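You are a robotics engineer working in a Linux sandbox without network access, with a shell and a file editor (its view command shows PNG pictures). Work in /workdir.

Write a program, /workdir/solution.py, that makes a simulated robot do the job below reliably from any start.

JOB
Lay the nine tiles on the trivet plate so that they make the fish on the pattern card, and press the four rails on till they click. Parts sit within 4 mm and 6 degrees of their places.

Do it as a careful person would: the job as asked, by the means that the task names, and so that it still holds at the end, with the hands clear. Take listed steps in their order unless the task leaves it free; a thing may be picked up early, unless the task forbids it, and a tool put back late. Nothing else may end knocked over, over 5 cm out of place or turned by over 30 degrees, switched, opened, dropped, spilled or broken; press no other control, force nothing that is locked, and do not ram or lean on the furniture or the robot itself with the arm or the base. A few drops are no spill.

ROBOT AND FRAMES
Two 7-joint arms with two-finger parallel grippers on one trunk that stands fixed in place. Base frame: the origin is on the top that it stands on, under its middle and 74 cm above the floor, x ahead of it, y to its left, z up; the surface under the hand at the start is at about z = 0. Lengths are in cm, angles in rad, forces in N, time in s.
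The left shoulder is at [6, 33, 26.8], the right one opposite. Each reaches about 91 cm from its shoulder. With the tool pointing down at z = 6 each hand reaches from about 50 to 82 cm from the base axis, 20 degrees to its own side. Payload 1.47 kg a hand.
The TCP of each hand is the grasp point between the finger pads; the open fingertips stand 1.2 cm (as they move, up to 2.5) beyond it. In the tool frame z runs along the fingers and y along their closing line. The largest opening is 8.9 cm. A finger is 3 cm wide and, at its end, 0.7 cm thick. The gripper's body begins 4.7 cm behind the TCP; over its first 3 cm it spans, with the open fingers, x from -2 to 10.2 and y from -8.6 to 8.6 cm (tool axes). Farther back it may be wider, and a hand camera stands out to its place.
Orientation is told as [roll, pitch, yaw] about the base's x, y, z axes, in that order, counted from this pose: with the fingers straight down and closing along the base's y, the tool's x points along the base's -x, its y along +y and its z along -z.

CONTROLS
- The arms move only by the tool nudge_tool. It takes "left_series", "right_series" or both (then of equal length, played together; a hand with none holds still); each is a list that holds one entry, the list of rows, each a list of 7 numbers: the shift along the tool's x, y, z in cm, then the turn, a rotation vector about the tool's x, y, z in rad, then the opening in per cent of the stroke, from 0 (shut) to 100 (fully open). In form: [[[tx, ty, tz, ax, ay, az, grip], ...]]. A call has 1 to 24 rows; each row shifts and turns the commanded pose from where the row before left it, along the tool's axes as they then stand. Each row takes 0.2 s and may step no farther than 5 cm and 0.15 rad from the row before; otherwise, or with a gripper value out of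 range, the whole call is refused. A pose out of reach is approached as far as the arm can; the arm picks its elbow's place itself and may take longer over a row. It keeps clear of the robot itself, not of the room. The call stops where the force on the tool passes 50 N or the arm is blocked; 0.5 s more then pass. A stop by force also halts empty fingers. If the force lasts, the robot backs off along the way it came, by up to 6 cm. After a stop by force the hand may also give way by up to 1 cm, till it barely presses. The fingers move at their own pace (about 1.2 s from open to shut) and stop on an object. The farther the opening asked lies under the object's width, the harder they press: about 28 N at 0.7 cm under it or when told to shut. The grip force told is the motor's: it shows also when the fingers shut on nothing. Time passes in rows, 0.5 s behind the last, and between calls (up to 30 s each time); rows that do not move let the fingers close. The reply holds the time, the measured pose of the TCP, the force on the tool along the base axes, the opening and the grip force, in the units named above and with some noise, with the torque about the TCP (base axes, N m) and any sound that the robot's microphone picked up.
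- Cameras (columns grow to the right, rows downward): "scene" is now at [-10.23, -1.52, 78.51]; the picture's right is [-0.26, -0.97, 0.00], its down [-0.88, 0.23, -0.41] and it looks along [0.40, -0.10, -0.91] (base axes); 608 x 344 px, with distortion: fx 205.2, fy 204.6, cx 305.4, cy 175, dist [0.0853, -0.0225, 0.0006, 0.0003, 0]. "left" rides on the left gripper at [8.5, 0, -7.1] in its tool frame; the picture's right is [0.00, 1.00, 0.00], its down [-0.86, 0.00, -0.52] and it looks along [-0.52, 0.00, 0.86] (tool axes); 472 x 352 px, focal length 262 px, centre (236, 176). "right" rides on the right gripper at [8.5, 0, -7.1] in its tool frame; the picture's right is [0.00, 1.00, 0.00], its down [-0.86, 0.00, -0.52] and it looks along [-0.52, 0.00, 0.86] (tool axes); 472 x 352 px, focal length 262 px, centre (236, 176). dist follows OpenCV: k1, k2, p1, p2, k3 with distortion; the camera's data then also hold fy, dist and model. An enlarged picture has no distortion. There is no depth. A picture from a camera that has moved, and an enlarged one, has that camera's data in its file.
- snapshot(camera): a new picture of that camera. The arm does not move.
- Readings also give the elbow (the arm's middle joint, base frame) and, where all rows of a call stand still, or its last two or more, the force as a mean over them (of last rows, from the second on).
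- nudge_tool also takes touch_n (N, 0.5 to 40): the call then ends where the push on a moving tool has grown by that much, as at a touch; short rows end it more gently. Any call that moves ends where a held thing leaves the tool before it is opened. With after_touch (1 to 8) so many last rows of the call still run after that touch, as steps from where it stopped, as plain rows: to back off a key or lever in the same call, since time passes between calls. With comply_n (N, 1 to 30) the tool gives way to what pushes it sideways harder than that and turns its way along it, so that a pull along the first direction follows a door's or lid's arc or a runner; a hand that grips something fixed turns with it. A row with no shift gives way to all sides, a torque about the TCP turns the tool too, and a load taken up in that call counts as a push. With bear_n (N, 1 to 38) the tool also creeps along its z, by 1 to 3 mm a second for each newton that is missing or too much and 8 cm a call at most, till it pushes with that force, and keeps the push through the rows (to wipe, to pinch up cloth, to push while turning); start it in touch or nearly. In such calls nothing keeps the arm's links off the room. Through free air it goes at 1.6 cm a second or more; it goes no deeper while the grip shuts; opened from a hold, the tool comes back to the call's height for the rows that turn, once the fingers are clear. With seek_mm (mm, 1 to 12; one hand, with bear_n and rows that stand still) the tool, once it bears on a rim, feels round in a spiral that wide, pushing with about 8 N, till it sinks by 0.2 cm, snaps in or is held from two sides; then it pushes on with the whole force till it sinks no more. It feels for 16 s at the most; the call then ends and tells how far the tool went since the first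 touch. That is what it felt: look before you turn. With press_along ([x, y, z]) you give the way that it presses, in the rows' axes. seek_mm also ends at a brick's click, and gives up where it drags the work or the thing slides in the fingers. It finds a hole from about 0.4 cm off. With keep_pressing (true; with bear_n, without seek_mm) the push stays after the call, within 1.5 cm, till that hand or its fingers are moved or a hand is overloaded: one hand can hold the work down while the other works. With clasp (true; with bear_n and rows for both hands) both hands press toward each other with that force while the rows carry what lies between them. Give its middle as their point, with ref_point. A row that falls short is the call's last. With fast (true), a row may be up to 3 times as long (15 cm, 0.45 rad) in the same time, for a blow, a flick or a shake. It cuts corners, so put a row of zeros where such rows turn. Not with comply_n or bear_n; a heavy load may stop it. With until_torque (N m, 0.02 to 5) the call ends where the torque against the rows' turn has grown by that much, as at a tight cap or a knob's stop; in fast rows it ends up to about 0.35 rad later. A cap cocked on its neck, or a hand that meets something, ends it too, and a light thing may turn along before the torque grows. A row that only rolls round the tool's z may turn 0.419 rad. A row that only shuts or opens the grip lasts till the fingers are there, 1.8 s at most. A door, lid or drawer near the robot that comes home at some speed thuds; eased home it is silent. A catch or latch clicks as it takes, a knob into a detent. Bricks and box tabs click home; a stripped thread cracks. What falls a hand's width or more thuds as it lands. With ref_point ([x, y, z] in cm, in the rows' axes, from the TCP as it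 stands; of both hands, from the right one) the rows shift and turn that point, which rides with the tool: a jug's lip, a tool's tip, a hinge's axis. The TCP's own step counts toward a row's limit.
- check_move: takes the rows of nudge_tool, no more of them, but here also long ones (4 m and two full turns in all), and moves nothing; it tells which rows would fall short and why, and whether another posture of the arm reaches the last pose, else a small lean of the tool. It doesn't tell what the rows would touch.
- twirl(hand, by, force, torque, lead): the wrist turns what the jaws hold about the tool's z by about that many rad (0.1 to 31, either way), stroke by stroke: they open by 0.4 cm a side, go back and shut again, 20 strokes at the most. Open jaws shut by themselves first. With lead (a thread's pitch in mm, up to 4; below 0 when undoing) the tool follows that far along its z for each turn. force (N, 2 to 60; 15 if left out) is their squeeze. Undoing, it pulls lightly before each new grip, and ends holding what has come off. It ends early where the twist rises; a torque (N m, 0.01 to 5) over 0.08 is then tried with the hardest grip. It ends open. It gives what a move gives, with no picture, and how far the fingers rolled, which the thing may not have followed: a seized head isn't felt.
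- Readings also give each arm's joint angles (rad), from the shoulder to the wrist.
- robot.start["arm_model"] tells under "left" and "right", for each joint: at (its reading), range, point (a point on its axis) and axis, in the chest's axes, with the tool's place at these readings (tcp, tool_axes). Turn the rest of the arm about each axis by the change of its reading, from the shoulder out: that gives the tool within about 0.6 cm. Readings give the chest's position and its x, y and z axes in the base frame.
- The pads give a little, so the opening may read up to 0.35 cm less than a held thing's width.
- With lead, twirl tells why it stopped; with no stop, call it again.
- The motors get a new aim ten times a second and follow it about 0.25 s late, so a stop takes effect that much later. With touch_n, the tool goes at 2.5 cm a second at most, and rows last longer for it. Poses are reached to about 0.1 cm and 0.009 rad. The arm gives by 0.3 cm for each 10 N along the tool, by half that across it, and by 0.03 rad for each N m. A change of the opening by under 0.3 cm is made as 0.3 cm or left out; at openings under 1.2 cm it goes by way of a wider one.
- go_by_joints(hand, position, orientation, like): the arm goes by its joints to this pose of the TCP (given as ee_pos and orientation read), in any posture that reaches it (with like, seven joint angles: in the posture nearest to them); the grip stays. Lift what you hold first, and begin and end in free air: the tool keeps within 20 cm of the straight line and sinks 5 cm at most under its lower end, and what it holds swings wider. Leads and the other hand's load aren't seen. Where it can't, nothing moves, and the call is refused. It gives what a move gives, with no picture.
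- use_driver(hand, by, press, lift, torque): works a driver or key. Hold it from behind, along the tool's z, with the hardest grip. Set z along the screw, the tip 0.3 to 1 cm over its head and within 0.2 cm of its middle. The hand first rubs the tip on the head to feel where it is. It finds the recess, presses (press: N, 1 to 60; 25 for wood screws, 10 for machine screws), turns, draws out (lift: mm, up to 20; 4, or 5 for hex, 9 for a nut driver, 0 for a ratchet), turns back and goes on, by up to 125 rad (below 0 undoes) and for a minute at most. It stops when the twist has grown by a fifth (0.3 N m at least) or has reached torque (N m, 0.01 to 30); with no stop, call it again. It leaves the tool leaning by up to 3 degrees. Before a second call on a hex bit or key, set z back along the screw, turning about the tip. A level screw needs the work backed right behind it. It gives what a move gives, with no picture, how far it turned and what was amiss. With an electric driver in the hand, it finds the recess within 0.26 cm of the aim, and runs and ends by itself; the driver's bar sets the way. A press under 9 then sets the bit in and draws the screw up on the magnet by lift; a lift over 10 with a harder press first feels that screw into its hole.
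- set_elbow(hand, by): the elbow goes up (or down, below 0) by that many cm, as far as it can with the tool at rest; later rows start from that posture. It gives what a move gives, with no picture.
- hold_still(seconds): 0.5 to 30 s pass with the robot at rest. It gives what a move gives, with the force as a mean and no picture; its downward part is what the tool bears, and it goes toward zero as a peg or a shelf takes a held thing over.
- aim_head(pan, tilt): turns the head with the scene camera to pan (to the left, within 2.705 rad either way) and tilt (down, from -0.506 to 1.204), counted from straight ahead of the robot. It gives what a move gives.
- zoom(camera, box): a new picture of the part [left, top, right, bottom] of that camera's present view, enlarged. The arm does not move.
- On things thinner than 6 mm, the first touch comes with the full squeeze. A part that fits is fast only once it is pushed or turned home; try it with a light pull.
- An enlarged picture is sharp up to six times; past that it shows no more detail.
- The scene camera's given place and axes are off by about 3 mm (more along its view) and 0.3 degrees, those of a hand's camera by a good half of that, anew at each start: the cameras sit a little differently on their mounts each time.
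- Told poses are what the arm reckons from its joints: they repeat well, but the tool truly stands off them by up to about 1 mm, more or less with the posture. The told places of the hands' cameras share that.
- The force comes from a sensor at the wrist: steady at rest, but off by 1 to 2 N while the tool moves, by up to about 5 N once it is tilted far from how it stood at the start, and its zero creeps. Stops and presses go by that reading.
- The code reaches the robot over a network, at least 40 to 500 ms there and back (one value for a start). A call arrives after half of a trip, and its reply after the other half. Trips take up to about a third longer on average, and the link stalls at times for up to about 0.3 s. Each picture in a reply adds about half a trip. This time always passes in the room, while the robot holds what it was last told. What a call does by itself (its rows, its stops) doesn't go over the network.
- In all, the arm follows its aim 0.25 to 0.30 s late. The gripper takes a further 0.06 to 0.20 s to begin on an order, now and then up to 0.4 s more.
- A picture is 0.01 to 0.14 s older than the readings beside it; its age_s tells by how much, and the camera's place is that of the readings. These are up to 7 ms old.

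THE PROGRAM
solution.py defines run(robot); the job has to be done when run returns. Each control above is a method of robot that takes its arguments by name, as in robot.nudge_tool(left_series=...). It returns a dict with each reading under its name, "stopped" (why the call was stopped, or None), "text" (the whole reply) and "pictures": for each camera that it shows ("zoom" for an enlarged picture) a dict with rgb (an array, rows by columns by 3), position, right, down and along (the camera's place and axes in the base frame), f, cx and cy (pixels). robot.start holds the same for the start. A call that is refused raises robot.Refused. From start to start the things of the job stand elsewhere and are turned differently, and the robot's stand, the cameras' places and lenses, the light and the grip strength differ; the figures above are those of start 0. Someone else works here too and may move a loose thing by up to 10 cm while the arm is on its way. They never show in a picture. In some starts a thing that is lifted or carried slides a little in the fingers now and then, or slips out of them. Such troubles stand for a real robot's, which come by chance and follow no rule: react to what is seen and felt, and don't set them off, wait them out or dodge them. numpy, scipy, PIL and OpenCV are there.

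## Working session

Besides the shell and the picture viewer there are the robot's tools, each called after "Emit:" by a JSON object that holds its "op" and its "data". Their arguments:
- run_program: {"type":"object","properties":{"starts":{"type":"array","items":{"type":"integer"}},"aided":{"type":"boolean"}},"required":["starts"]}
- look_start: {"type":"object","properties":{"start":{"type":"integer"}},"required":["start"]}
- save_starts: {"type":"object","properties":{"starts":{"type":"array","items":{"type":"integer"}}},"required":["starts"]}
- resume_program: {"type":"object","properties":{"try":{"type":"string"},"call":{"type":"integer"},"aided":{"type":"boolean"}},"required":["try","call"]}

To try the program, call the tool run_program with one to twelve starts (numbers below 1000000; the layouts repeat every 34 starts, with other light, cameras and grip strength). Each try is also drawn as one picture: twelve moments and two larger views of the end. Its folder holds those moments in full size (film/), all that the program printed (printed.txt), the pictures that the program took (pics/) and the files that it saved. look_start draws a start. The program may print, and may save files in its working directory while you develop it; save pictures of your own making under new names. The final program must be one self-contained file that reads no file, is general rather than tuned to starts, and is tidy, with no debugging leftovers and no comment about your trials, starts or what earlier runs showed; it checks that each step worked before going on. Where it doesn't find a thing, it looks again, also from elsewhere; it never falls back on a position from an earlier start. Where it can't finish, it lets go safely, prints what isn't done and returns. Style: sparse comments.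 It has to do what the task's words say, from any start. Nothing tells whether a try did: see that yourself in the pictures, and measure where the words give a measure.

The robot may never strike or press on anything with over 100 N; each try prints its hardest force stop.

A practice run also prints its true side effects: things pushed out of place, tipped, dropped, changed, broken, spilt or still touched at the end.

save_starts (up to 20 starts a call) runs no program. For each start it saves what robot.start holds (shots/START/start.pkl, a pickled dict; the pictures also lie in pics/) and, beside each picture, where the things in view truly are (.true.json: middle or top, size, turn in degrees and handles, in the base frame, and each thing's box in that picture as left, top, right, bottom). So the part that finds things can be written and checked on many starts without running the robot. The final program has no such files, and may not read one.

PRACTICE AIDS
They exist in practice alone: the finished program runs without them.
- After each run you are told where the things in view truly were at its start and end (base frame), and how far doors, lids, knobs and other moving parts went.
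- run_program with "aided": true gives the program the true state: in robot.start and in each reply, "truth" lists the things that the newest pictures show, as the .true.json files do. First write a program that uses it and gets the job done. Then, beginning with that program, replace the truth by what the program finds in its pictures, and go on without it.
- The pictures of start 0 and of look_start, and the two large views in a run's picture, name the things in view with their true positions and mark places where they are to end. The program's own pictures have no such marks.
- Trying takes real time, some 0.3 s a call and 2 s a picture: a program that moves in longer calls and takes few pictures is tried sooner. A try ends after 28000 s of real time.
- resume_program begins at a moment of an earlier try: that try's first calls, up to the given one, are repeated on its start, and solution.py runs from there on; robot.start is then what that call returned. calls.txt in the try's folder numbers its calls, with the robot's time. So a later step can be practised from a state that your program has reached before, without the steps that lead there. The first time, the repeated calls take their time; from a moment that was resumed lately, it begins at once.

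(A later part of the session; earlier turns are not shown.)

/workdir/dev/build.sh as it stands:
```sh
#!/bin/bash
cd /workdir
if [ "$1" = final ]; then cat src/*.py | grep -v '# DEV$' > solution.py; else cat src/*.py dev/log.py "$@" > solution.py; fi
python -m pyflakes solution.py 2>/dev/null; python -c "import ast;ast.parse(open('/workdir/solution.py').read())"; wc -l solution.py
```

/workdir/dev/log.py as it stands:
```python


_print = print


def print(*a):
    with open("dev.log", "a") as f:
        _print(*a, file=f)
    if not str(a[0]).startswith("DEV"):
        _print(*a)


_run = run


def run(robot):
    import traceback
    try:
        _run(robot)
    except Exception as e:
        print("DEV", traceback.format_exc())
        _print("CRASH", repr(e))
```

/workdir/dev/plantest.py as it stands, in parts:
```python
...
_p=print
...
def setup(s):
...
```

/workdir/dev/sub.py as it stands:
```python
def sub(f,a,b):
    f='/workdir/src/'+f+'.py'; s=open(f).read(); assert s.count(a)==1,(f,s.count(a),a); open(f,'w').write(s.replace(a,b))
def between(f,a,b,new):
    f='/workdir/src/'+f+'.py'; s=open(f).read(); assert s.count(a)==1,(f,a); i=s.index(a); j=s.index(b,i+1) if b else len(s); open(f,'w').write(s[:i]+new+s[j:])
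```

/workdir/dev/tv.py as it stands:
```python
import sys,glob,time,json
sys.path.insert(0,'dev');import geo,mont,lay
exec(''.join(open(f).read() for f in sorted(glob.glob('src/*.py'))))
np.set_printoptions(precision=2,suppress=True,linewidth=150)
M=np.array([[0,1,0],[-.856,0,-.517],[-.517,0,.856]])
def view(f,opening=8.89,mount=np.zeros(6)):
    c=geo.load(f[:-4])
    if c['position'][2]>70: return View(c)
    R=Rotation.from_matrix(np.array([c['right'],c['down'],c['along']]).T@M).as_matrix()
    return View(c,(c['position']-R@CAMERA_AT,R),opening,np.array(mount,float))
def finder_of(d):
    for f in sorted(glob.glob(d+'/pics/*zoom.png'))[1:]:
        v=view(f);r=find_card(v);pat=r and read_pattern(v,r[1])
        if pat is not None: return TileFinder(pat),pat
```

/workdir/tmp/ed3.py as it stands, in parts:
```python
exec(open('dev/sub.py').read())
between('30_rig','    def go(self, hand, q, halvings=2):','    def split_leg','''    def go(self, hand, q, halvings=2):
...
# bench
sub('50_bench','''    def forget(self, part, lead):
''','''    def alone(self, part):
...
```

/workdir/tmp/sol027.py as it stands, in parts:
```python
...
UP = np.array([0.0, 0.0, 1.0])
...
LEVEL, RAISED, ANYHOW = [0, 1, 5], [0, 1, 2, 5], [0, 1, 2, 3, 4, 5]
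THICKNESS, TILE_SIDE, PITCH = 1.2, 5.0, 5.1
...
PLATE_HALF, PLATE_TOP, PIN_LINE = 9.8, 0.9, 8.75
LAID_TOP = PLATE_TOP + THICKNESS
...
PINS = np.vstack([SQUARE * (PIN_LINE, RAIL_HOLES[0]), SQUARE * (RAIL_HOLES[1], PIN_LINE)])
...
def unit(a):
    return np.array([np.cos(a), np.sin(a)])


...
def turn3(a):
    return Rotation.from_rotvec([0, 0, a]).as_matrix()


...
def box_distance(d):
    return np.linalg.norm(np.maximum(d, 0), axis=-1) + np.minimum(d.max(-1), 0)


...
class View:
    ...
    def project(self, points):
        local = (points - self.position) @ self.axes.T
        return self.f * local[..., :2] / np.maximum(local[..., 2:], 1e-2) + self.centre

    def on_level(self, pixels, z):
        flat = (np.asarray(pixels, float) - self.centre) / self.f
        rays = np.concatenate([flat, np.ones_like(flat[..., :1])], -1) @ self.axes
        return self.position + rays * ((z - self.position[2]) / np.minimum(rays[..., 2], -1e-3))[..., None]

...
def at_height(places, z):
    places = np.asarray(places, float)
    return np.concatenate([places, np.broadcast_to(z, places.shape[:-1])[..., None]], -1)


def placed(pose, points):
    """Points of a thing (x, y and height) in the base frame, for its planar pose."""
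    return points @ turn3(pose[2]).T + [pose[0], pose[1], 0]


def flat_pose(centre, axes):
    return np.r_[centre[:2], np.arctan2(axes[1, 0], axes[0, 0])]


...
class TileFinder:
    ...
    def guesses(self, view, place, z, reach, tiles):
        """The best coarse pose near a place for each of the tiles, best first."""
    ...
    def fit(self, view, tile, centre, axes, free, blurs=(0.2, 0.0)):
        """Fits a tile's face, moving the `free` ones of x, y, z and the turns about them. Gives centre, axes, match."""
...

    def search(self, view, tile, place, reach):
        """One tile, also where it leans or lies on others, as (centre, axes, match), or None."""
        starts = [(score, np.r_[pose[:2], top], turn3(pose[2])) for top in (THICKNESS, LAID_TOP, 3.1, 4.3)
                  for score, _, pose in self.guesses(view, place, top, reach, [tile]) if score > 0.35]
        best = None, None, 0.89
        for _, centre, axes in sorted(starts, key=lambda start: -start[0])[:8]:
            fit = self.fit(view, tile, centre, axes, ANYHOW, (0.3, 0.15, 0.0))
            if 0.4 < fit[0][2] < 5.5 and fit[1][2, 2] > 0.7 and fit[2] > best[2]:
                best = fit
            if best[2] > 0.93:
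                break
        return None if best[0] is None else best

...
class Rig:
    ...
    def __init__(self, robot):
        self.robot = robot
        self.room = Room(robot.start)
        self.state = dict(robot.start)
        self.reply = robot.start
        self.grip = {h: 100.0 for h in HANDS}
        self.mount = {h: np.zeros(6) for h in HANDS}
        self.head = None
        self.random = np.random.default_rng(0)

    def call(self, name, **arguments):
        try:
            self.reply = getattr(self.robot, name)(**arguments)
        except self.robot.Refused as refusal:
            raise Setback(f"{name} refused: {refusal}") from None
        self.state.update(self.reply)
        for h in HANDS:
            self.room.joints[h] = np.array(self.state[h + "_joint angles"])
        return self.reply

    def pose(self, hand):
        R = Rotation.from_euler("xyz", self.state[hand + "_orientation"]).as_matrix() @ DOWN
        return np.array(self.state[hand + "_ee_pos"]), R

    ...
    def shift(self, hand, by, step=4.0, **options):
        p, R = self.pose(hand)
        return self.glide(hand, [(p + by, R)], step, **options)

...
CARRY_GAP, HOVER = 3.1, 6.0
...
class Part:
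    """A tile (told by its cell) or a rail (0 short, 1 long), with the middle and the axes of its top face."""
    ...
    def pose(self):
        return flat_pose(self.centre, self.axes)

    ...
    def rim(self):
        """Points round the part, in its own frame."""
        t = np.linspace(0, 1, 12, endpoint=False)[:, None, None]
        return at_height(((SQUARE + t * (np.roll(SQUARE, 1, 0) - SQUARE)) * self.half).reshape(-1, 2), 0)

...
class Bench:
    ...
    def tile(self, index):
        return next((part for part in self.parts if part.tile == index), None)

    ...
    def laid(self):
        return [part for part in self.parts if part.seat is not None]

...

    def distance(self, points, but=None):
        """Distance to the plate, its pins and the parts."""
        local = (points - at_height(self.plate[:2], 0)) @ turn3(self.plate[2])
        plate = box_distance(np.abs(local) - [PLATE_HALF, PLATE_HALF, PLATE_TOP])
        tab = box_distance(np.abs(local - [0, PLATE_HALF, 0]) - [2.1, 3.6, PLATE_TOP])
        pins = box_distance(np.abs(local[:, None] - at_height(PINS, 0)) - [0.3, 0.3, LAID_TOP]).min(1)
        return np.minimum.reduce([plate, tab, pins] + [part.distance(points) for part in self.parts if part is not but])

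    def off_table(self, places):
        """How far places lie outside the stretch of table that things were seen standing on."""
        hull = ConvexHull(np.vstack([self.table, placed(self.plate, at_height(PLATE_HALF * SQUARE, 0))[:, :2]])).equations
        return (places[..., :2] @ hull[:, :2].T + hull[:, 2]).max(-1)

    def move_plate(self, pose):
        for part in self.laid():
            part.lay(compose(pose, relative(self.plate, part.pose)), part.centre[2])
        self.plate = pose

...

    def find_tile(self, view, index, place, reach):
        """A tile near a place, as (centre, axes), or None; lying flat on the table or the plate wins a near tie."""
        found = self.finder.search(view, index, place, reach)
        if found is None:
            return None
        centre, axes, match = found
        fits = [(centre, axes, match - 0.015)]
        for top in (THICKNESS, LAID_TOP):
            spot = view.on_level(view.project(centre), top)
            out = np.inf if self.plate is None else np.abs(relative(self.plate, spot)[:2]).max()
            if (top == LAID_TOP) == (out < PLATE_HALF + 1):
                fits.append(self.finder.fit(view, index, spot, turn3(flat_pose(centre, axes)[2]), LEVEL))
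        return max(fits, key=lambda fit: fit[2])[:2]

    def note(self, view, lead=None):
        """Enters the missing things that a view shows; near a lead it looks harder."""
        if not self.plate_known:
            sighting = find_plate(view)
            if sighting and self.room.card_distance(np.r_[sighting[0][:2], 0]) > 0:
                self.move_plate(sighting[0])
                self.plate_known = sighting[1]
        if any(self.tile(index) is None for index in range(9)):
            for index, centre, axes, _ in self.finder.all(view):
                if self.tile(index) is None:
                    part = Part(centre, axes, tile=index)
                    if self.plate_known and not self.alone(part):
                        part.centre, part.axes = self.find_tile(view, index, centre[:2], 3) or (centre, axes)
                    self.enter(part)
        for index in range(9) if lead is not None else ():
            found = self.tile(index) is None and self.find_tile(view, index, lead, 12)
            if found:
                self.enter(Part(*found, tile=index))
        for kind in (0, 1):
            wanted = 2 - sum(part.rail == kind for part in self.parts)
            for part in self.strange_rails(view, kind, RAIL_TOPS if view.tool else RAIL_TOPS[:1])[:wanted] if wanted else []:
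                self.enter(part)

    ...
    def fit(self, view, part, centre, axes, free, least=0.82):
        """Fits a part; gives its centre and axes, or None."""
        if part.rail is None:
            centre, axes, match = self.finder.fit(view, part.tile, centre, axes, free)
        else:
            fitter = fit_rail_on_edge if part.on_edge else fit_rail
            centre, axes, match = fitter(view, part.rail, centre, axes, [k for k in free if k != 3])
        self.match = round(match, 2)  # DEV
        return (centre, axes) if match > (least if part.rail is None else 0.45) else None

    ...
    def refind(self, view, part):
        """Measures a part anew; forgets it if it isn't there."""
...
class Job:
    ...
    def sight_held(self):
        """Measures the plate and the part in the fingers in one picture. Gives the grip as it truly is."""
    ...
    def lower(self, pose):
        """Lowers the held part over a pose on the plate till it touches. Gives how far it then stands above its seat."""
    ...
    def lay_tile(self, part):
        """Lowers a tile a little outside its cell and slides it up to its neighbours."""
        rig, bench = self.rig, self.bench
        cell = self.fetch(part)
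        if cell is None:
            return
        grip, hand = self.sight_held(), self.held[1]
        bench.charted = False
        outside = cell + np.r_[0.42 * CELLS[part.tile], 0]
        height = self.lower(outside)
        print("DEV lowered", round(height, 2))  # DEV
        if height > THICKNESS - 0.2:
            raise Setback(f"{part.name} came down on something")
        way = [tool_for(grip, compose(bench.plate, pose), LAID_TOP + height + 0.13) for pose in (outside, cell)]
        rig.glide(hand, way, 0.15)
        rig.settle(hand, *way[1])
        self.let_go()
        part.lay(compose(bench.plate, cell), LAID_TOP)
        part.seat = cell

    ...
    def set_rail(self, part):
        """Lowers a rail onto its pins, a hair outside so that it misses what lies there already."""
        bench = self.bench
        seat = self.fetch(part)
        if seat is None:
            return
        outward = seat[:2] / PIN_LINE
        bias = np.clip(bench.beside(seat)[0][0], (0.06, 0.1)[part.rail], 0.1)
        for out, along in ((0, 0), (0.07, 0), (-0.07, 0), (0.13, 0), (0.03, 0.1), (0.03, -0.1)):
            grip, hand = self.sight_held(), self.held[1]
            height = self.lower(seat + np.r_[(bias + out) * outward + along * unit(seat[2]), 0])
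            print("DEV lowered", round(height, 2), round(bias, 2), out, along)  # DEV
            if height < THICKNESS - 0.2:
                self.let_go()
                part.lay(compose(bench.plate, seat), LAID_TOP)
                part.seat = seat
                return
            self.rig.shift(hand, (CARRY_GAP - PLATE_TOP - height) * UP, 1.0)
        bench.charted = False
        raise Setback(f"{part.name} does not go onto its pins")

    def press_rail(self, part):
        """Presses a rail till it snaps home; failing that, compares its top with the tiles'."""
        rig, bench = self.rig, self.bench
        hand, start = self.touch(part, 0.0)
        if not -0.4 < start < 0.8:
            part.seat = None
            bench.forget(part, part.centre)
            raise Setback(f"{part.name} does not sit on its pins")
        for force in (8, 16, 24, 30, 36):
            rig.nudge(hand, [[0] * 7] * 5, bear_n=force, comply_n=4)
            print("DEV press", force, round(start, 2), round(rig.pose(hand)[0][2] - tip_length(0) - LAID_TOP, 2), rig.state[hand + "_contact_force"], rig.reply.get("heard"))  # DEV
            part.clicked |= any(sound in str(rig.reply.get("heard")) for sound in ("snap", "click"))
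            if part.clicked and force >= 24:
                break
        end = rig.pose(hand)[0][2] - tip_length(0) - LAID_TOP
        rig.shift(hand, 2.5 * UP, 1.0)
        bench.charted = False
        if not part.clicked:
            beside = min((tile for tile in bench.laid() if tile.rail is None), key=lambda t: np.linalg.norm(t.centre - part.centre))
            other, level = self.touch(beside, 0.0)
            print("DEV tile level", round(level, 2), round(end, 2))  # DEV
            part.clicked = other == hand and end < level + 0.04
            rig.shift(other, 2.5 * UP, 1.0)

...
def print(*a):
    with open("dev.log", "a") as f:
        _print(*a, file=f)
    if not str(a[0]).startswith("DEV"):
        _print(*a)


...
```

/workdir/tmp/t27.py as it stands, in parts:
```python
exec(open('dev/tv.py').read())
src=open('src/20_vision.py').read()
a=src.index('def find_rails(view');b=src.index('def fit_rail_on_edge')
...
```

```bash
cd /workdir && cat > tmp/t44.py <<'EOF'
exec(open('dev/tv.py').read())
d='runs/027_start80';F,pat=finder_of(d)
mount=[-0.0278,-0.0607,0.141,-0.0002,-0.0016,0.0003]
for f,o in (('217',5.),('224',5.),('231',5.),('237',5.),('221',8.89)):
    v=view(f'{d}/pics/{f}_right.png',o,mount)
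    print(f,v.position)
    place=np.array([31.4,28.4])
    for reach in (1.5,11):
      starts = [(score, np.r_[pose[:2], top], turn3(pose[2]),pose[2]) for top in (THICKNESS, LAID_TOP, 3.1, 4.3) for score, _, pose in F.guesses(v, place, top, reach, [0]) if score > 0.35]
      for sc,c,a,y in sorted(starts,key=lambda s:-s[0])[:8]:
        c2,a2,m=F.fit(v,0,c,a,ANYHOW,(0.3,0.15,0.0))
        print('  ',reach,round(float(sc),2),c,round(y,2),'->',c2,np.degrees(a2[2,:2]),round(m,3))
EOF
python tmp/t44.py
```

```text
217 [37.56 22.42 16.69]
   1.5 0.59 [32.2 27.4  3.1] 2.97 -> [33.1  26.45  5.73] [ 0.   12.38] -0.228
   1.5 0.58 [30.4 29.4  1.2] -0.17 -> [31.47 28.21  3.48] [11.38 -7.31] 0.314
   1.5 0.57 [30.8 29.   2.1] -0.17 -> [31.47 28.21  3.48] [11.45 -7.32] 0.308
   1.5 0.57 [32.  27.6  2.1] 2.97 -> [31.12 28.26 -0.74] [-10.92 -34.43] -0.06
   1.5 0.56 [31.8 27.8  1.2] 2.97 -> [30.92 28.52 -1.32] [ -9.87 -32.39] -0.103
   1.5 0.54 [32.  27.8  4.3] -0.17 -> [32.37 27.78  4.53] [ -0.85 -17.11] 0.338
   1.5 0.52 [32.  29.4  1.2] -1.75 -> [33.07 27.64  4.72] [17.56  1.23] 0.019
   1.5 0.51 [31.2 28.6  3.1] -0.17 -> [31.47 28.21  3.47] [11.47 -7.31] 0.301
   11 0.59 [32.2 27.4  3.1] 2.97 -> [33.1  26.45  5.73] [ 0.   12.38] -0.228
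   11 0.58 [30.4 29.4  1.2] -0.17 -> [31.47 28.21  3.48] [11.38 -7.31] 0.314
   11 0.57 [30.8 29.   2.1] -0.17 -> [31.47 28.21  3.48] [11.45 -7.32] 0.308
   11 0.57 [32.  27.6  2.1] 2.97 -> [31.12 28.26 -0.74] [-10.92 -34.43] -0.06
   11 0.56 [29.8 28.   1.2] 1.4 -> [29.   28.82  0.17] [  2.59 -28.28] -0.188
   11 0.56 [36.4 28.   1.2] -0.7 -> [36.64 28.61  0.96] [-10.26 -31.22] 0.354
   11 0.56 [31.8 27.8  1.2] 2.97 -> [30.92 28.52 -1.32] [ -9.87 -32.39] -0.103
   11 0.55 [36.4 27.6  2.1] -0.7 -> [36.72 28.13  1.9 ] [ -9.86 -31.11] 0.355
224 [25.39 22.39 16.68]
   1.5 0.61 [30.2 28.4  3.1] -0.17 -> [30.42 28.55  2.52] [ 4.39 -1.66] 0.275
   1.5 0.6 [30.8 29.4  1.2] -0.17 -> [30.44 28.6   2.41] [ 5.15 -0.56] 0.287
   1.5 0.59 [30.4 28.8  2.1] 0.0 -> [30.43 28.57  2.48] [ 4.59 -1.15] 0.282
   1.5 0.56 [30.  27.8  4.3] -0.17 -> [29.73 27.58  4.84] [ 12.01 -14.86] 0.223
   1.5 0.54 [32.2 27.6  2.1] 2.97 -> [32.28 27.74  1.52] [ 1.12 25.15] -0.275
   1.5 0.54 [31.6 27.4  3.1] -3.14 -> [33.32 28.39 -0.08] [11.84  9.53] -0.348
   1.5 0.53 [32.6 27.8  1.2] 2.97 -> [33.12 28.3   0.45] [15.83  6.23] -0.371
   1.5 0.52 [30.2 28.   1.2] 1.4 -> [30.76 29.21 -0.92] [10.16 31.15] -0.1
   11 0.61 [30.2 28.4  3.1] -0.17 -> [30.42 28.55  2.52] [ 4.39 -1.66] 0.275
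   11 0.6 [30.8 29.4  1.2] -0.17 -> [30.44 28.6   2.41] [ 5.15 -0.56] 0.287
   11 0.6 [28.  23.8  1.2] 0.87 -> [27.66 23.7   2.76] [ -6.93 -36.85] 0.218
   11 0.59 [30.4 28.8  2.1] 0.0 -> [30.43 28.57  2.48] [ 4.59 -1.15] 0.282
   11 0.57 [28.  23.6  2.1] 0.87 -> [27.68 23.71  2.67] [ -5.99 -36.38] 0.226
   11 0.57 [29.8 27.8  4.3] 0.0 -> [30.42 28.55  2.53] [ 4.37 -1.39] 0.277
   11 0.55 [42.  18.4  2.1] -0.35 -> [41.45 18.86  3.27] [32.49 -4.04] 0.132
   11 0.54 [32.2 27.6  2.1] 2.97 -> [32.28 27.74  1.52] [ 1.12 25.15] -0.275
231 [31.38 20.01 16.65]
   1.5 0.6 [30.6 29.6  1.2] -0.17 -> [30.73 28.37  2.64] [ 9.43 -2.63] 0.335
   1.5 0.59 [30.6 28.8  2.1] -0.17 -> [30.72 28.37  2.63] [ 9.69 -2.17] 0.333
   1.5 0.59 [30.8 28.2  3.1] -0.17 -> [30.72 28.36  2.63] [ 9.92 -1.86] 0.329
   1.5 0.55 [30.  28.2  1.2] 1.4 -> [29.37 31.26 -3.73] [  8.99 -11.9 ] 0.023
   1.5 0.55 [32.2 28.   1.2] 2.97 -> [32.62 29.71 -1.66] [18.42 -0.72] -0.329
   1.5 0.54 [32.  27.6  2.1] 2.97 -> [32.52 29.45 -1.43] [16.13  8.82] -0.312
   1.5 0.54 [32.  27.2  3.1] 2.97 -> [32.55 29.47 -1.48] [18.85  6.84] -0.303
   1.5 0.53 [31.  27.4  4.3] -0.17 -> [31.01 27.47  3.91] [-0.11 -5.3 ] 0.177
   11 0.6 [30.6 29.6  1.2] -0.17 -> [30.73 28.37  2.64] [ 9.43 -2.63] 0.335
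   11 0.59 [30.6 28.8  2.1] -0.17 -> [30.72 28.37  2.63] [ 9.69 -2.17] 0.333
   11 0.59 [28.  23.8  1.2] 0.87 -> [28.64 23.36  3.01] [-16.19 -17.36] 0.191
   11 0.59 [30.8 28.2  3.1] -0.17 -> [30.72 28.36  2.63] [ 9.92 -1.86] 0.329
   11 0.59 [33.2 20.6  4.3] -0.7 -> [33.64 21.09  5.39] [ -8.03 -45.28] -0.225
   11 0.57 [34.  20.4  3.1] -0.7 -> [34.25 20.45  0.58] [-12.46  18.87] 0.006
   11 0.57 [28.8 24.   2.1] -0.52 -> [30.28 22.6   6.82] [-31.59  41.93] 0.223
   11 0.56 [39.4 20.2  1.2] -0.7 -> [39.7  20.21  1.07] [-6.42 -9.14] 0.313
237 [22.84 28.44 16.63]
   1.5 0.66 [31.8 28.4  1.2] 2.97 -> [31.33 28.43  1.93] [-5.02 11.75] 0.97
   1.5 0.62 [30.4 29.2  2.1] -0.17 -> [29.58 28.98  3.85] [ -4.45 -11.55] 0.17
   1.5 0.61 [30.  29.   3.1] -0.17 -> [29.35 28.87  4.32] [-7.49 -9.79] 0.177
   1.5 0.58 [30.8 29.6  1.2] -0.17 -> [29.42 29.08  3.53] [11.52 25.15] 0.042
   1.5 0.54 [32.2 29.   2.1] -1.57 -> [30.7  28.81  3.94] [ 10.61 -17.34] 0.089
   1.5 0.53 [30.4 27.6  1.2] 1.4 -> [29.45 27.72  3.29] [-39.11 -11.03] -0.113
   1.5 0.53 [30.2 27.6  2.1] 1.4 -> [29.47 27.78  3.58] [-31.11 -33.82] -0.15
   1.5 0.52 [31.6 28.8  3.1] -1.57 -> [30.74 28.86  4.29] [10.7  -9.59] 0.053
   11 0.66 [31.8 28.4  1.2] 2.97 -> [31.33 28.43  1.93] [-5.02 11.75] 0.97
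   11 0.62 [30.4 29.2  2.1] -0.17 -> [29.58 28.98  3.85] [ -4.45 -11.55] 0.17
   11 0.61 [30.  29.   3.1] -0.17 -> [29.35 28.87  4.32] [-7.49 -9.79] 0.177
   11 0.61 [29.4 28.8  4.3] -0.17 -> [29.35 28.84  4.35] [-8.97 -8.2 ] 0.195
   11 0.6 [27.8 24.   1.2] 0.87 -> [27.61 24.06  1.86] [18.13 12.34] 0.23
   11 0.58 [27.6 24.2  2.1] 0.87 -> [27.59 24.07  1.92] [18.19 12.49] 0.229
   11 0.58 [30.8 29.6  1.2] -0.17 -> [29.42 29.08  3.53] [11.52 25.15] 0.042
   11 0.55 [33.4 27.8  4.3] -2.27 -> [33.53 27.16  4.46] [-41.33 -24.19] 0.156
221 [31.29 28.11 29.89]
   1.5 0.88 [31.4 28.4  1.2] 2.97 -> [31.36 28.4   1.78] [-5.04 11.52] 0.974
   1.5 0.83 [31.4 28.4  2.1] 2.97 -> [31.36 28.4   1.81] [-5.17 11.75] 0.978
   1.5 0.66 [31.4 28.4  3.1] 2.97 -> [31.36 28.4   1.82] [-5.23 11.86] 0.981
   1.5 0.62 [30.8 29.   4.3] -0.17 -> [30.85 28.72  6.56] [-29.11  14.07] 0.381
   1.5 0.53 [32.  27.6  4.3] 2.97 -> [31.91 27.47  1.98] [ 9.32 37.48] -0.387
   1.5 0.51 [30.4 29.6  1.2] -0.17 -> [30.59 29.31  3.36] [ 21.97 -19.65] 0.317
   1.5 0.51 [30.2 27.4  1.2] 1.4 -> [29.87 27.27 -2.77] [ -9.13 -28.68] -0.04
   1.5 0.5 [30.8 29.8  2.1] -0.17 -> [30.81 29.4   3.04] [  8.06 -26.27] 0.37
   11 0.88 [31.4 28.4  1.2] 2.97 -> [31.36 28.4   1.78] [-5.04 11.52] 0.974
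   11 0.83 [31.4 28.4  2.1] 2.97 -> [31.36 28.4   1.81] [-5.17 11.75] 0.978
   11 0.66 [31.4 28.4  3.1] 2.97 -> [31.36 28.4   1.82] [-5.23 11.86] 0.981
   11 0.62 [30.8 29.   4.3] -0.17 -> [30.85 28.72  6.56] [-29.11  14.07] 0.381
   11 0.59 [28.2 24.   2.1] 0.87 -> [28.44 23.94  3.05] [14.52  6.22] 0.465
   11 0.58 [28.  23.8  1.2] 0.87 -> [28.43 23.94  3.06] [14.68  6.23] 0.47
   11 0.57 [28.4 24.2  3.1] 0.87 -> [28.51 23.99  3.56] [17.22  5.55] 0.457
   11 0.56 [41.6 20.2  2.1] 2.62 -> [40.36 20.76  5.18] [18.57 -3.73] 0.273
```

```bash
cd /workdir && grep -A52 "906.6" runs/027_start72/dev.log | cut -c1-170 | grep -v "DEV chart\|DEV plate"; echo; grep -B32 -A22 "680.5 $" runs/027_start77/dev.log | cut -c1-260
```

```text
DEV SETBACK a long rail is not in the fingers 906.6 
DEV found a long rail [ 37.8 -20.    2.2] [0. 0.] ON EDGE
DEV head survey 13 True lacks [] [0, 1, 0, 1]
DEV plan a long rail [ 37.8 -20.    2.2] None t 916.6
DEV STAGING [ 30.  -24.    2.3] left 0.3 8.5 0.0 [0.  0.  1.6]
DEV refind [-0.01 -0.18  0.81] 0.0 [0. 0.]
DEV plan a long rail [ 37.8 -20.2   3. ] None t 923.0
DEV STAGING [ 30.  -24.    2.3] left 1.3 8.5 0.0 [3.5 0.  1.6]
DEV refind [0.01 0.51 0.  ] 0.0 [0. 0.]
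DEV gripped 0.35 0.0 [-0.   -0.   -0.02] depth 0.92
Setback: a long rail is not in the fingers.
DEV SETBACK a long rail is not in the fingers 931.8 
DEV found a long rail [ 37.9 -20.    2.2] [0. 0.] ON EDGE
DEV head survey 13 True lacks [] [0, 1, 0, 1]
DEV PUSH tile 9 left [ 0. -1.] excess 0.1 aim -0.02 -0.4 2.8 room 0.47 cam out False
DEV pushed [-0.3  0.1] -0.04 None [-0.6, -0.7, 0.7]
DEV PUSH tile 8 left [ 0. -1.] excess 0.04 aim -0.07 0.0 2.8 room 0.48 cam out False
DEV pushed [-0.1 -1.1] 0.03 None [-0.9, -0.4, 0.6]
DEV plan a long rail [ 37.9 -20.    2.2] None t 975.9
DEV STAGING [ 30.  -24.    2.3] left 1.3 8.5 0.0 [-3.5  0.   1.6]
DEV refind [-0.03  0.7  -0.14] 0.0 [0. 0.]
DEV gripped 1.21 20.7 [0.   0.01 0.  ] depth 0.9
DEV plan a long rail [ 31.2 -22.9   1.2] ('left', 1.3, 7.8, 0) t 1001.6
DEV refind [ 0.44 -0.64  0.  ] 0.0 [0. 0.]
DEV gripped 2.09 27.2 [ 0.03  0.09 -0.05] depth 0.75
DEV held 1.0 [-0.04  0.15 -0.  ] [ 0.4 -0.2 -0.1] [-0.2  0.4]
DEV lowered 1.26 0.1 0 0
DEV held 1.0 [-0.    0.04 -0.  ] [-0.   0.1  0.1] [-0.7 -0. ]
DEV lowered 0.77 0.1 0.07 0
DEV press 8 0.01 0.01 [-2.4, 0.4, 7.9] None
DEV press 16 0.01 0.01 [-2.4, 1.4, 14.4] None
DEV press 24 0.01 0.0 [-0.8, 4.1, 23.4] None
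DEV press 30 0.01 0.0 [-1.4, 3.2, 29.2] None
DEV press 36 0.01 0.0 [-1.9, 1.9, 34.8] None
DEV tile level -0.02 0.0
DEV PUSH tile 2 left [0. 1.] excess 0.27 aim -0.02 0.0 2.8 room 0.48 cam out True
DEV pushed [ 0.8 -0.4] 0.05 None [1.1, -0.1, 0.8]

DEV press 8 0.13 0.12 [-1.3, 0.5, 7.3] None
DEV press 16 0.13 0.11 [-2.7, -0.9, 14.6] None
DEV press 24 0.13 -0.01 [-4.2, -3.4, 24.5] snap
DEV plate [-0.1 -0.6  0. ] [ 8. 38.] 42 0.03
DEV chart 3:[ 0.5  0.3 -0.2] 8:[-0.5 -0.5  0. ] 5:[1. 0. 0.] 4:[ 0.8  0.2 -0.1] 2:[ 0.7  0.4 -0.1] None:[-0.3 -0.4 -0. ] None:[ 0.6 -0.4  0. ] None:[-0.2 -1.4  0.3] 6:[-1.1 -0.1 -0. ] 1:[ 0.5  0.5 -0.1] 7:[-0.7 -0.   0. ] 0:[ 0.2  8.6 -0.2]
DEV plate [ 1.4 -0.5  0. ] [ 4. 38.] 12 -0.01
DEV PUSH tile 1 right [0. 1.] excess 0.87 aim -0.02 -0.4 2.8 room 0.47 cam out False
DEV pushed [1.1 0.3] 0.01 None [1.1, 0.1, 0.1]
DEV plate [-1.7  0.4 -0. ] [ 8. 38.] 38 0.03
DEV chart 3:[0.3 0.1 0.2] 8:[-0.5 -0.4 -0.1] 5:[ 1.   0.1 -0.1] 4:[0.8 0.3 0. ] 2:[ 0.8  0.4 -0.1] None:[-0.5 -0.4 -0.2] None:[ 0.5 -0.3  0. ] None:[-0.1 -1.4  0.3] 6:[-1.1 -0.2  0.1] 1:[ 0.5  0.5 -0.1] 7:[-0.8  0.   0.1] 0:[-0.3  0.4  0.3]
DEV plan a long rail [23.5  7.5  1.2] ('right', 1.2, 4.3, 0) t 635.2
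DEV refind [ 0.  -0.1  0. ] 0.0 [0. 0.]
DEV gripped 2.09 22.0 [-0.06 -0.11  0.03] depth 0.67
DEV plate [ 1.1 -0.3  0.1] [27.  0.] 18 -0.04
DEV held 0.97 [ 0.   -0.15 -0.  ] [-0.5  0.3 -0.1] [-1.7 -0.5]
DEV lowered 1.02 0.1 0 0
DEV plate [-0.4 -0.1 -0. ] [26.  0.] 20 -0.04
DEV held 0.94 [-0.01 -0.03  0.  ] [-0.   0.   0.1] [-1.4 -0. ]
DEV lowered 1.07 0.1 0.07 0
DEV plate [ 0.2 -0.1 -0. ] [27.  0.] 20 -0.05
DEV held 1.0 [ 0.01  0.03 -0.  ] [0.  0.  0.1] [-1.8 -0. ]
DEV lowered 1.13 0.1 -0.07 0
DEV plate [0.3 0.1 0. ] [27.  0.] 21 -0.04
DEV held 0.84 [ 0.03  0.04 -0.  ] [ 0.3 -0.  -0.1] [-0.8  0.3]
DEV lowered 1.02 0.1 0.13 0
DEV plate [-0.   0.1  0. ] [27.  0.] 20 -0.03
DEV held 1.0 [-0.02 -0.01 -0.  ] [-0.1  0.   0.1] [-1.3 -0.1]
DEV lowered 1.02 0.1 0.03 0.1
DEV plate [-0.1 -0.1 -0. ] [27.  0.] 20 -0.03
DEV held 1.0 [-0.02 -0.04 -0.  ] [-0.  -0.   0.1] [-1.1 -0. ]
DEV lowered 1.03 0.1 0.03 -0.1
Setback: a long rail does not go onto its pins.
DEV SETBACK a long rail does not go onto its pins 680.5 
DEV plate [-1.1  0.4 -0.1] [ 8. 38.] 42 0.07
DEV chart 3:[0.3 0.1 0.3] 8:[-0.4 -0.3 -0. ] 5:[ 1.1  0.2 -0.2] 4:[0.8 0.3 0. ] 2:[ 0.7  0.4 -0.1] None:[-0.5 -0.4  0.1] None:[ 0.5 -0.3  0. ] None:[-0.2 -1.4  0.4] 6:[-1.1 -0.3  0.1] 1:[ 0.5  0.5 -0. ] 7:[-0.7  0.   0.1] 0:[-0.2  0.4  0.3]
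DEV plan a long rail [23.5  7.4  1.2] ('right', 1.2, 4.3, 0) t 695.2
DEV refind [-0.09 -0.08  0.  ] 0.0 [0. 0.]
DEV gripped 2.09 21.6 [ 0.02 -0.08  0.03] depth 0.67
DEV plate [ 1.1 -0.6  0.1] [27.  0.] 19 -0.03
DEV held 1.0 [-0.   -0.11 -0.  ] [-0.2  0.1 -0.2] [-1.5 -0.2]
DEV lowered 0.9 0.1 0 0
DEV press 8 0.11 0.1 [-1.0, -0.3, 7.2] None
DEV press 16 0.11 0.09 [-1.3, -2.0, 14.2] None
DEV press 24 0.11 -0.01 [-4.1, -2.6, 23.6] snap
DEV plate [-0.6  0.4 -0.1] [0. 0.] 44 0.0
DEV chart 3:[0.3 0.1 0.2] 8:[-0.4 -0.3  0. ] 5:[ 1.1  0.2 -0. ] 4:[ 0.8  0.3 -0. ] 2:[ 0.7  0.4 -0.1] None:[-0.5 -0.7 -0.2] None:[ 0.5 -0.3 -0. ] None:[-0.3 -1.3  0.3] None:[-0.1  0.4 -0.1] 6:[-1.1 -0.2  0.1] 1:[ 0.5  0.5 -0.1] 7:[-0.7  0.   0.1] 0:[-0.1  0.3 
The fish is laid and the four rails are pressed on.
```

```bash
cd /workdir && python - <<'EOF'
exec(open('dev/sub.py').read())
between('20_vision','''    def search(self, view, tile, place, reach):''','''            fit = self.fit(view, tile, centre, axes, ANYHOW, (0.3, 0.15, 0.0))
            if 0.4''','''    def search(self, view, tile, place, reach, hints=()):
        """One tile, also where it leans or lies on others, as (centre, axes, match), or None."""
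        guesses = [(score, np.r_[pose[:2], top], turn3(pose[2])) for top in (THICKNESS, LAID_TOP, 3.1, 4.3)
                   for score, _, pose in self.guesses(view, place, top, reach, [tile]) if score > 0.35]
        best = None, None, 0.89
        for centre, axes in [*hints, *(guess[1:] for guess in sorted(guesses, key=lambda guess: -guess[0])[:8])]:
''')
between('50_bench','''    def distance(self, points, but=None):''','''    def off_table''','''    def plate_distance(self, points):
        local = (points - at_height(self.plate[:2], 0)) @ turn3(self.plate[2])
        plate = box_distance(np.abs(local) - [PLATE_HALF, PLATE_HALF, PLATE_TOP])
        tab = box_distance(np.abs(local - [0, PLATE_HALF, 0]) - [2.1, 3.6, PLATE_TOP])
        pins = box_distance(np.abs(local[:, None] - at_height(PINS, 0)) - [0.3, 0.3, LAID_TOP]).min(1)
        return np.minimum.reduce([plate, tab, pins])

    def distance(self, points, but=None):
        """Distance to the plate, its pins and the parts."""
        return np.minimum.reduce([self.plate_distance(points)] + [part.distance(points) for part in self.parts if part is not but])

''')
between('50_bench','''    def find_tile(self, view, index, place, reach):''','''    def note(''','''    def find_tile(self, view, index, place, reach):
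        """A tile near a place, as (centre, axes), or None; lying flat on the table or the plate wins a near tie."""
        known = self.tile(index)
        hints = [(known.centre + rise * UP, known.axes) for rise in (0, 0.8)] if known else []
        found = self.finder.search(view, index, place, reach, hints)
        if found is None:
            return None
        centre, axes, match = found
        fits = [(centre, axes, match - 0.015)]
        for top in (THICKNESS, LAID_TOP):
            flat = Part(view.on_level(view.project(centre), top), turn3(flat_pose(centre, axes)[2]), tile=index)
            if top == THICKNESS:
                possible = not self.plate_known or self.plate_distance(placed(flat.pose, flat.rim())).min() > -0.45
            else:
                possible = self.plate_known and self.plate_distance(flat.centre * [1, 1, 0]) < 1
            if possible:
                fits.append(self.finder.fit(view, index, flat.centre, flat.axes, LEVEL))
        return max(fits, key=lambda fit: fit[2])[:2]

''')
sub('50_bench','''self.plate_distance(flat.centre * [1, 1, 0]) < 1''','''self.plate_distance(flat.centre[None] * [1, 1, 0])[0] < 1''')
sub('50_bench','''            centre, axes, match = self.finder.fit(view, part.tile, centre, axes, free)
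''','''            fits = [self.finder.fit(view, part.tile, centre, axes, free, (blur, 0.0)) for blur in (0.2, 0.1)]
            centre, axes, match = max(fits, key=lambda fit: fit[2])
''')
sub('30_rig','''        self.head = None
''','''        self.head = None
        self.heard_click = False
''')
sub('30_rig','''        self.state.update(self.reply)
''','''        self.state.update(self.reply)
        self.heard_click |= any(sound in str(self.reply.get("heard")) for sound in ("snap", "click"))
        print("DEV heard", self.reply["heard"], name, self.state["t"]) if self.reply.get("heard") else 0  # DEV
''')
sub('60_job','''            part.clicked |= any(sound in str(rig.reply.get("heard")) for sound in ("snap", "click"))
            if part.clicked and force >= 24:
                break
''','''            if rig.heard_click and force >= 24:
                break
        part.clicked, rig.heard_click = rig.heard_click, False
''')
sub('60_job','''            grip, hand = self.sight_held(), self.held[1]
            height = self.lower(seat''','''            self.sight_held()
            self.rig.heard_click = False
            height = self.lower(seat''')
sub('60_job','''self.rig.shift(hand, (CARRY_GAP - PLATE_TOP - height) * UP, 1.0)''','''self.rig.shift(self.held[1], (CARRY_GAP - PLATE_TOP - height) * UP, 1.0)''')
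EOF
dev/build.sh; grep -h "press [0-9]" runs/027_*/dev.log | awk '{print $NF}' | sort | uniq -c; grep -c "tile level" runs/02[3-7]_*/dev.log | grep -v ":0"
cat > tmp/t45.py <<'EOF'
exec(open('dev/plantest.py').read().split("def one")[0])
d='runs/027_start80';F,pat=finder_of(d)
job=setup(12);b=job.bench;b.finder=F;b.plate=np.array([37.43,16.799,0.896])
t=b.tile(0);b.parts.remove(t)
mount=[-0.0278,-0.0607,0.141,-0.0002,-0.0016,0.0003]
v=view(f'{d}/pics/221_right.png',8.89,mount)
r=b.find_tile(v,0,np.array([31.4,28.4]),3);_p(r[0],np.degrees(r[1][2,:2]))
for prior in (r,(np.array([31.4,28.4,1.2]),turn3(2.97))):
  for f in ('217','224','231','237'):
    t.centre,t.axes=prior;b.parts=[p for p in b.parts if p is not t]+[t]
    ok=b.refind(view(f'{d}/pics/{f}_right.png',5,mount),t);_p(f,ok,t.centre,np.degrees(t.axes[2,:2]))
EOF
python tmp/t45.py
```

```text
2092 solution.py
    103 None
     47 snap
runs/027_start72/dev.log:1
[31.36 28.4   1.78] [-5.04 11.52]
217 True [31.28 28.47  1.89] [-5.05 11.5 ]
224 True [31.35 28.45  1.89] [-5.28 11.65]
231 True [31.32 28.48  1.9 ] [-5.09 11.6 ]
237 True [31.33 28.43  1.94] [-5.02 11.75]
217 True [31.28 28.47  1.89] [-5.05 11.5 ]
224 True [31.35 28.45  1.89] [-5.29 11.65]
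231 True [31.32 28.48  1.9 ] [-5.09 11.6 ]
237 True [31.33 28.43  1.93] [-5.02 11.75]
```

```bash
cd /workdir && for d in runs/02[2-7]_start*; do [ -f $d/dev.log ] && python - $d <<'EOF'
import sys,re
d=sys.argv[1];last='';prev=''
for l in open(d+'/dev.log'):
    if l.startswith('DEV plan'): prev,last=last,l
    m=re.match(r'DEV refind \[([^\]]*)\]',l)
    if m:
        v=[float(x) for x in m.group(1).split()]
        if (v[0]**2+v[1]**2)**.5>2.2: print(d[5:],last[9:60].strip(),'t',last.split()[-1],l[11:50].strip())
    if 'not where' in l and l.startswith('DEV'): print(d[5:],l.strip()[12:])
EOF
done
```

```text
022_start1 tile 5 [47.1 36.5  1.2] ('left', 0.4, 7.4, 0) t 50. t 50.7 [-6.03 -3.12  0.  ] 0.13 [0. 0.]
024_start46 tile 1 is not where it was seen 301.5
024_start52 tile 4 [23.4 -3.2  1.2] ('right', 0.4, 7.4, 0) t 15 t 153.5 [-4.13  4.84 -0.  ] 0.01 [0. 0.]
025_start53 tile 6 [ 17.7 -29.2   1.2] ('left', 6.5, 0.6, 0) t t 133.7 [-2.86  9.56 -0.  ] 0.02 [0. 0.]
025_start59 tile 3 is not where it was seen 663.7
027_start80 tile 1 is not where it was seen 323.9
027_start80 tile 1 is not where it was seen 337.7
027_start80 tile 1 is not where it was seen 352.2
027_start93 tile 7 [ 21.8 -19.9   2.1] None t 556.4 t 556.4 [4.29 1.59 0.  ] 0.01 [0. 0.]
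```

```bash
cd /workdir && cat > dev/shift.py <<'EOF'


_take = Job.take
_state = {}


def _shifted_take(self, part, plan):
    bench = self.bench
    if not _state:
        rng = np.random.default_rng(int(abs(self.rig.robot.start["left_ee_pos"][0] * 1000 + self.rig.robot.start["right_ee_pos"][1] * 777)))
        _state["at"] = {0: 1, int(rng.integers(1, 4)): 1, int(rng.integers(5, 9)): 1, int(rng.integers(9, 13)): 1}
        _state["rng"] = rng
    if _state["at"].pop(len(bench.laid()), 0):
        rng = _state["rng"]
        d = np.r_[rng.choice([1.0, 2.5, 5.0, 9.0]) * unit(rng.uniform(0, 6.3)), rng.normal(0, 0.08)]
        print("DEV SHIFT found", len(bench.laid()), d.round(2), self.rig.state["t"])
        bench.move_plate(bench.plate + d)
    return _take(self, part, plan)


Job.take = _shifted_take
EOF
dev/build.sh dev/shift.py
```

```text
2113 solution.py
```

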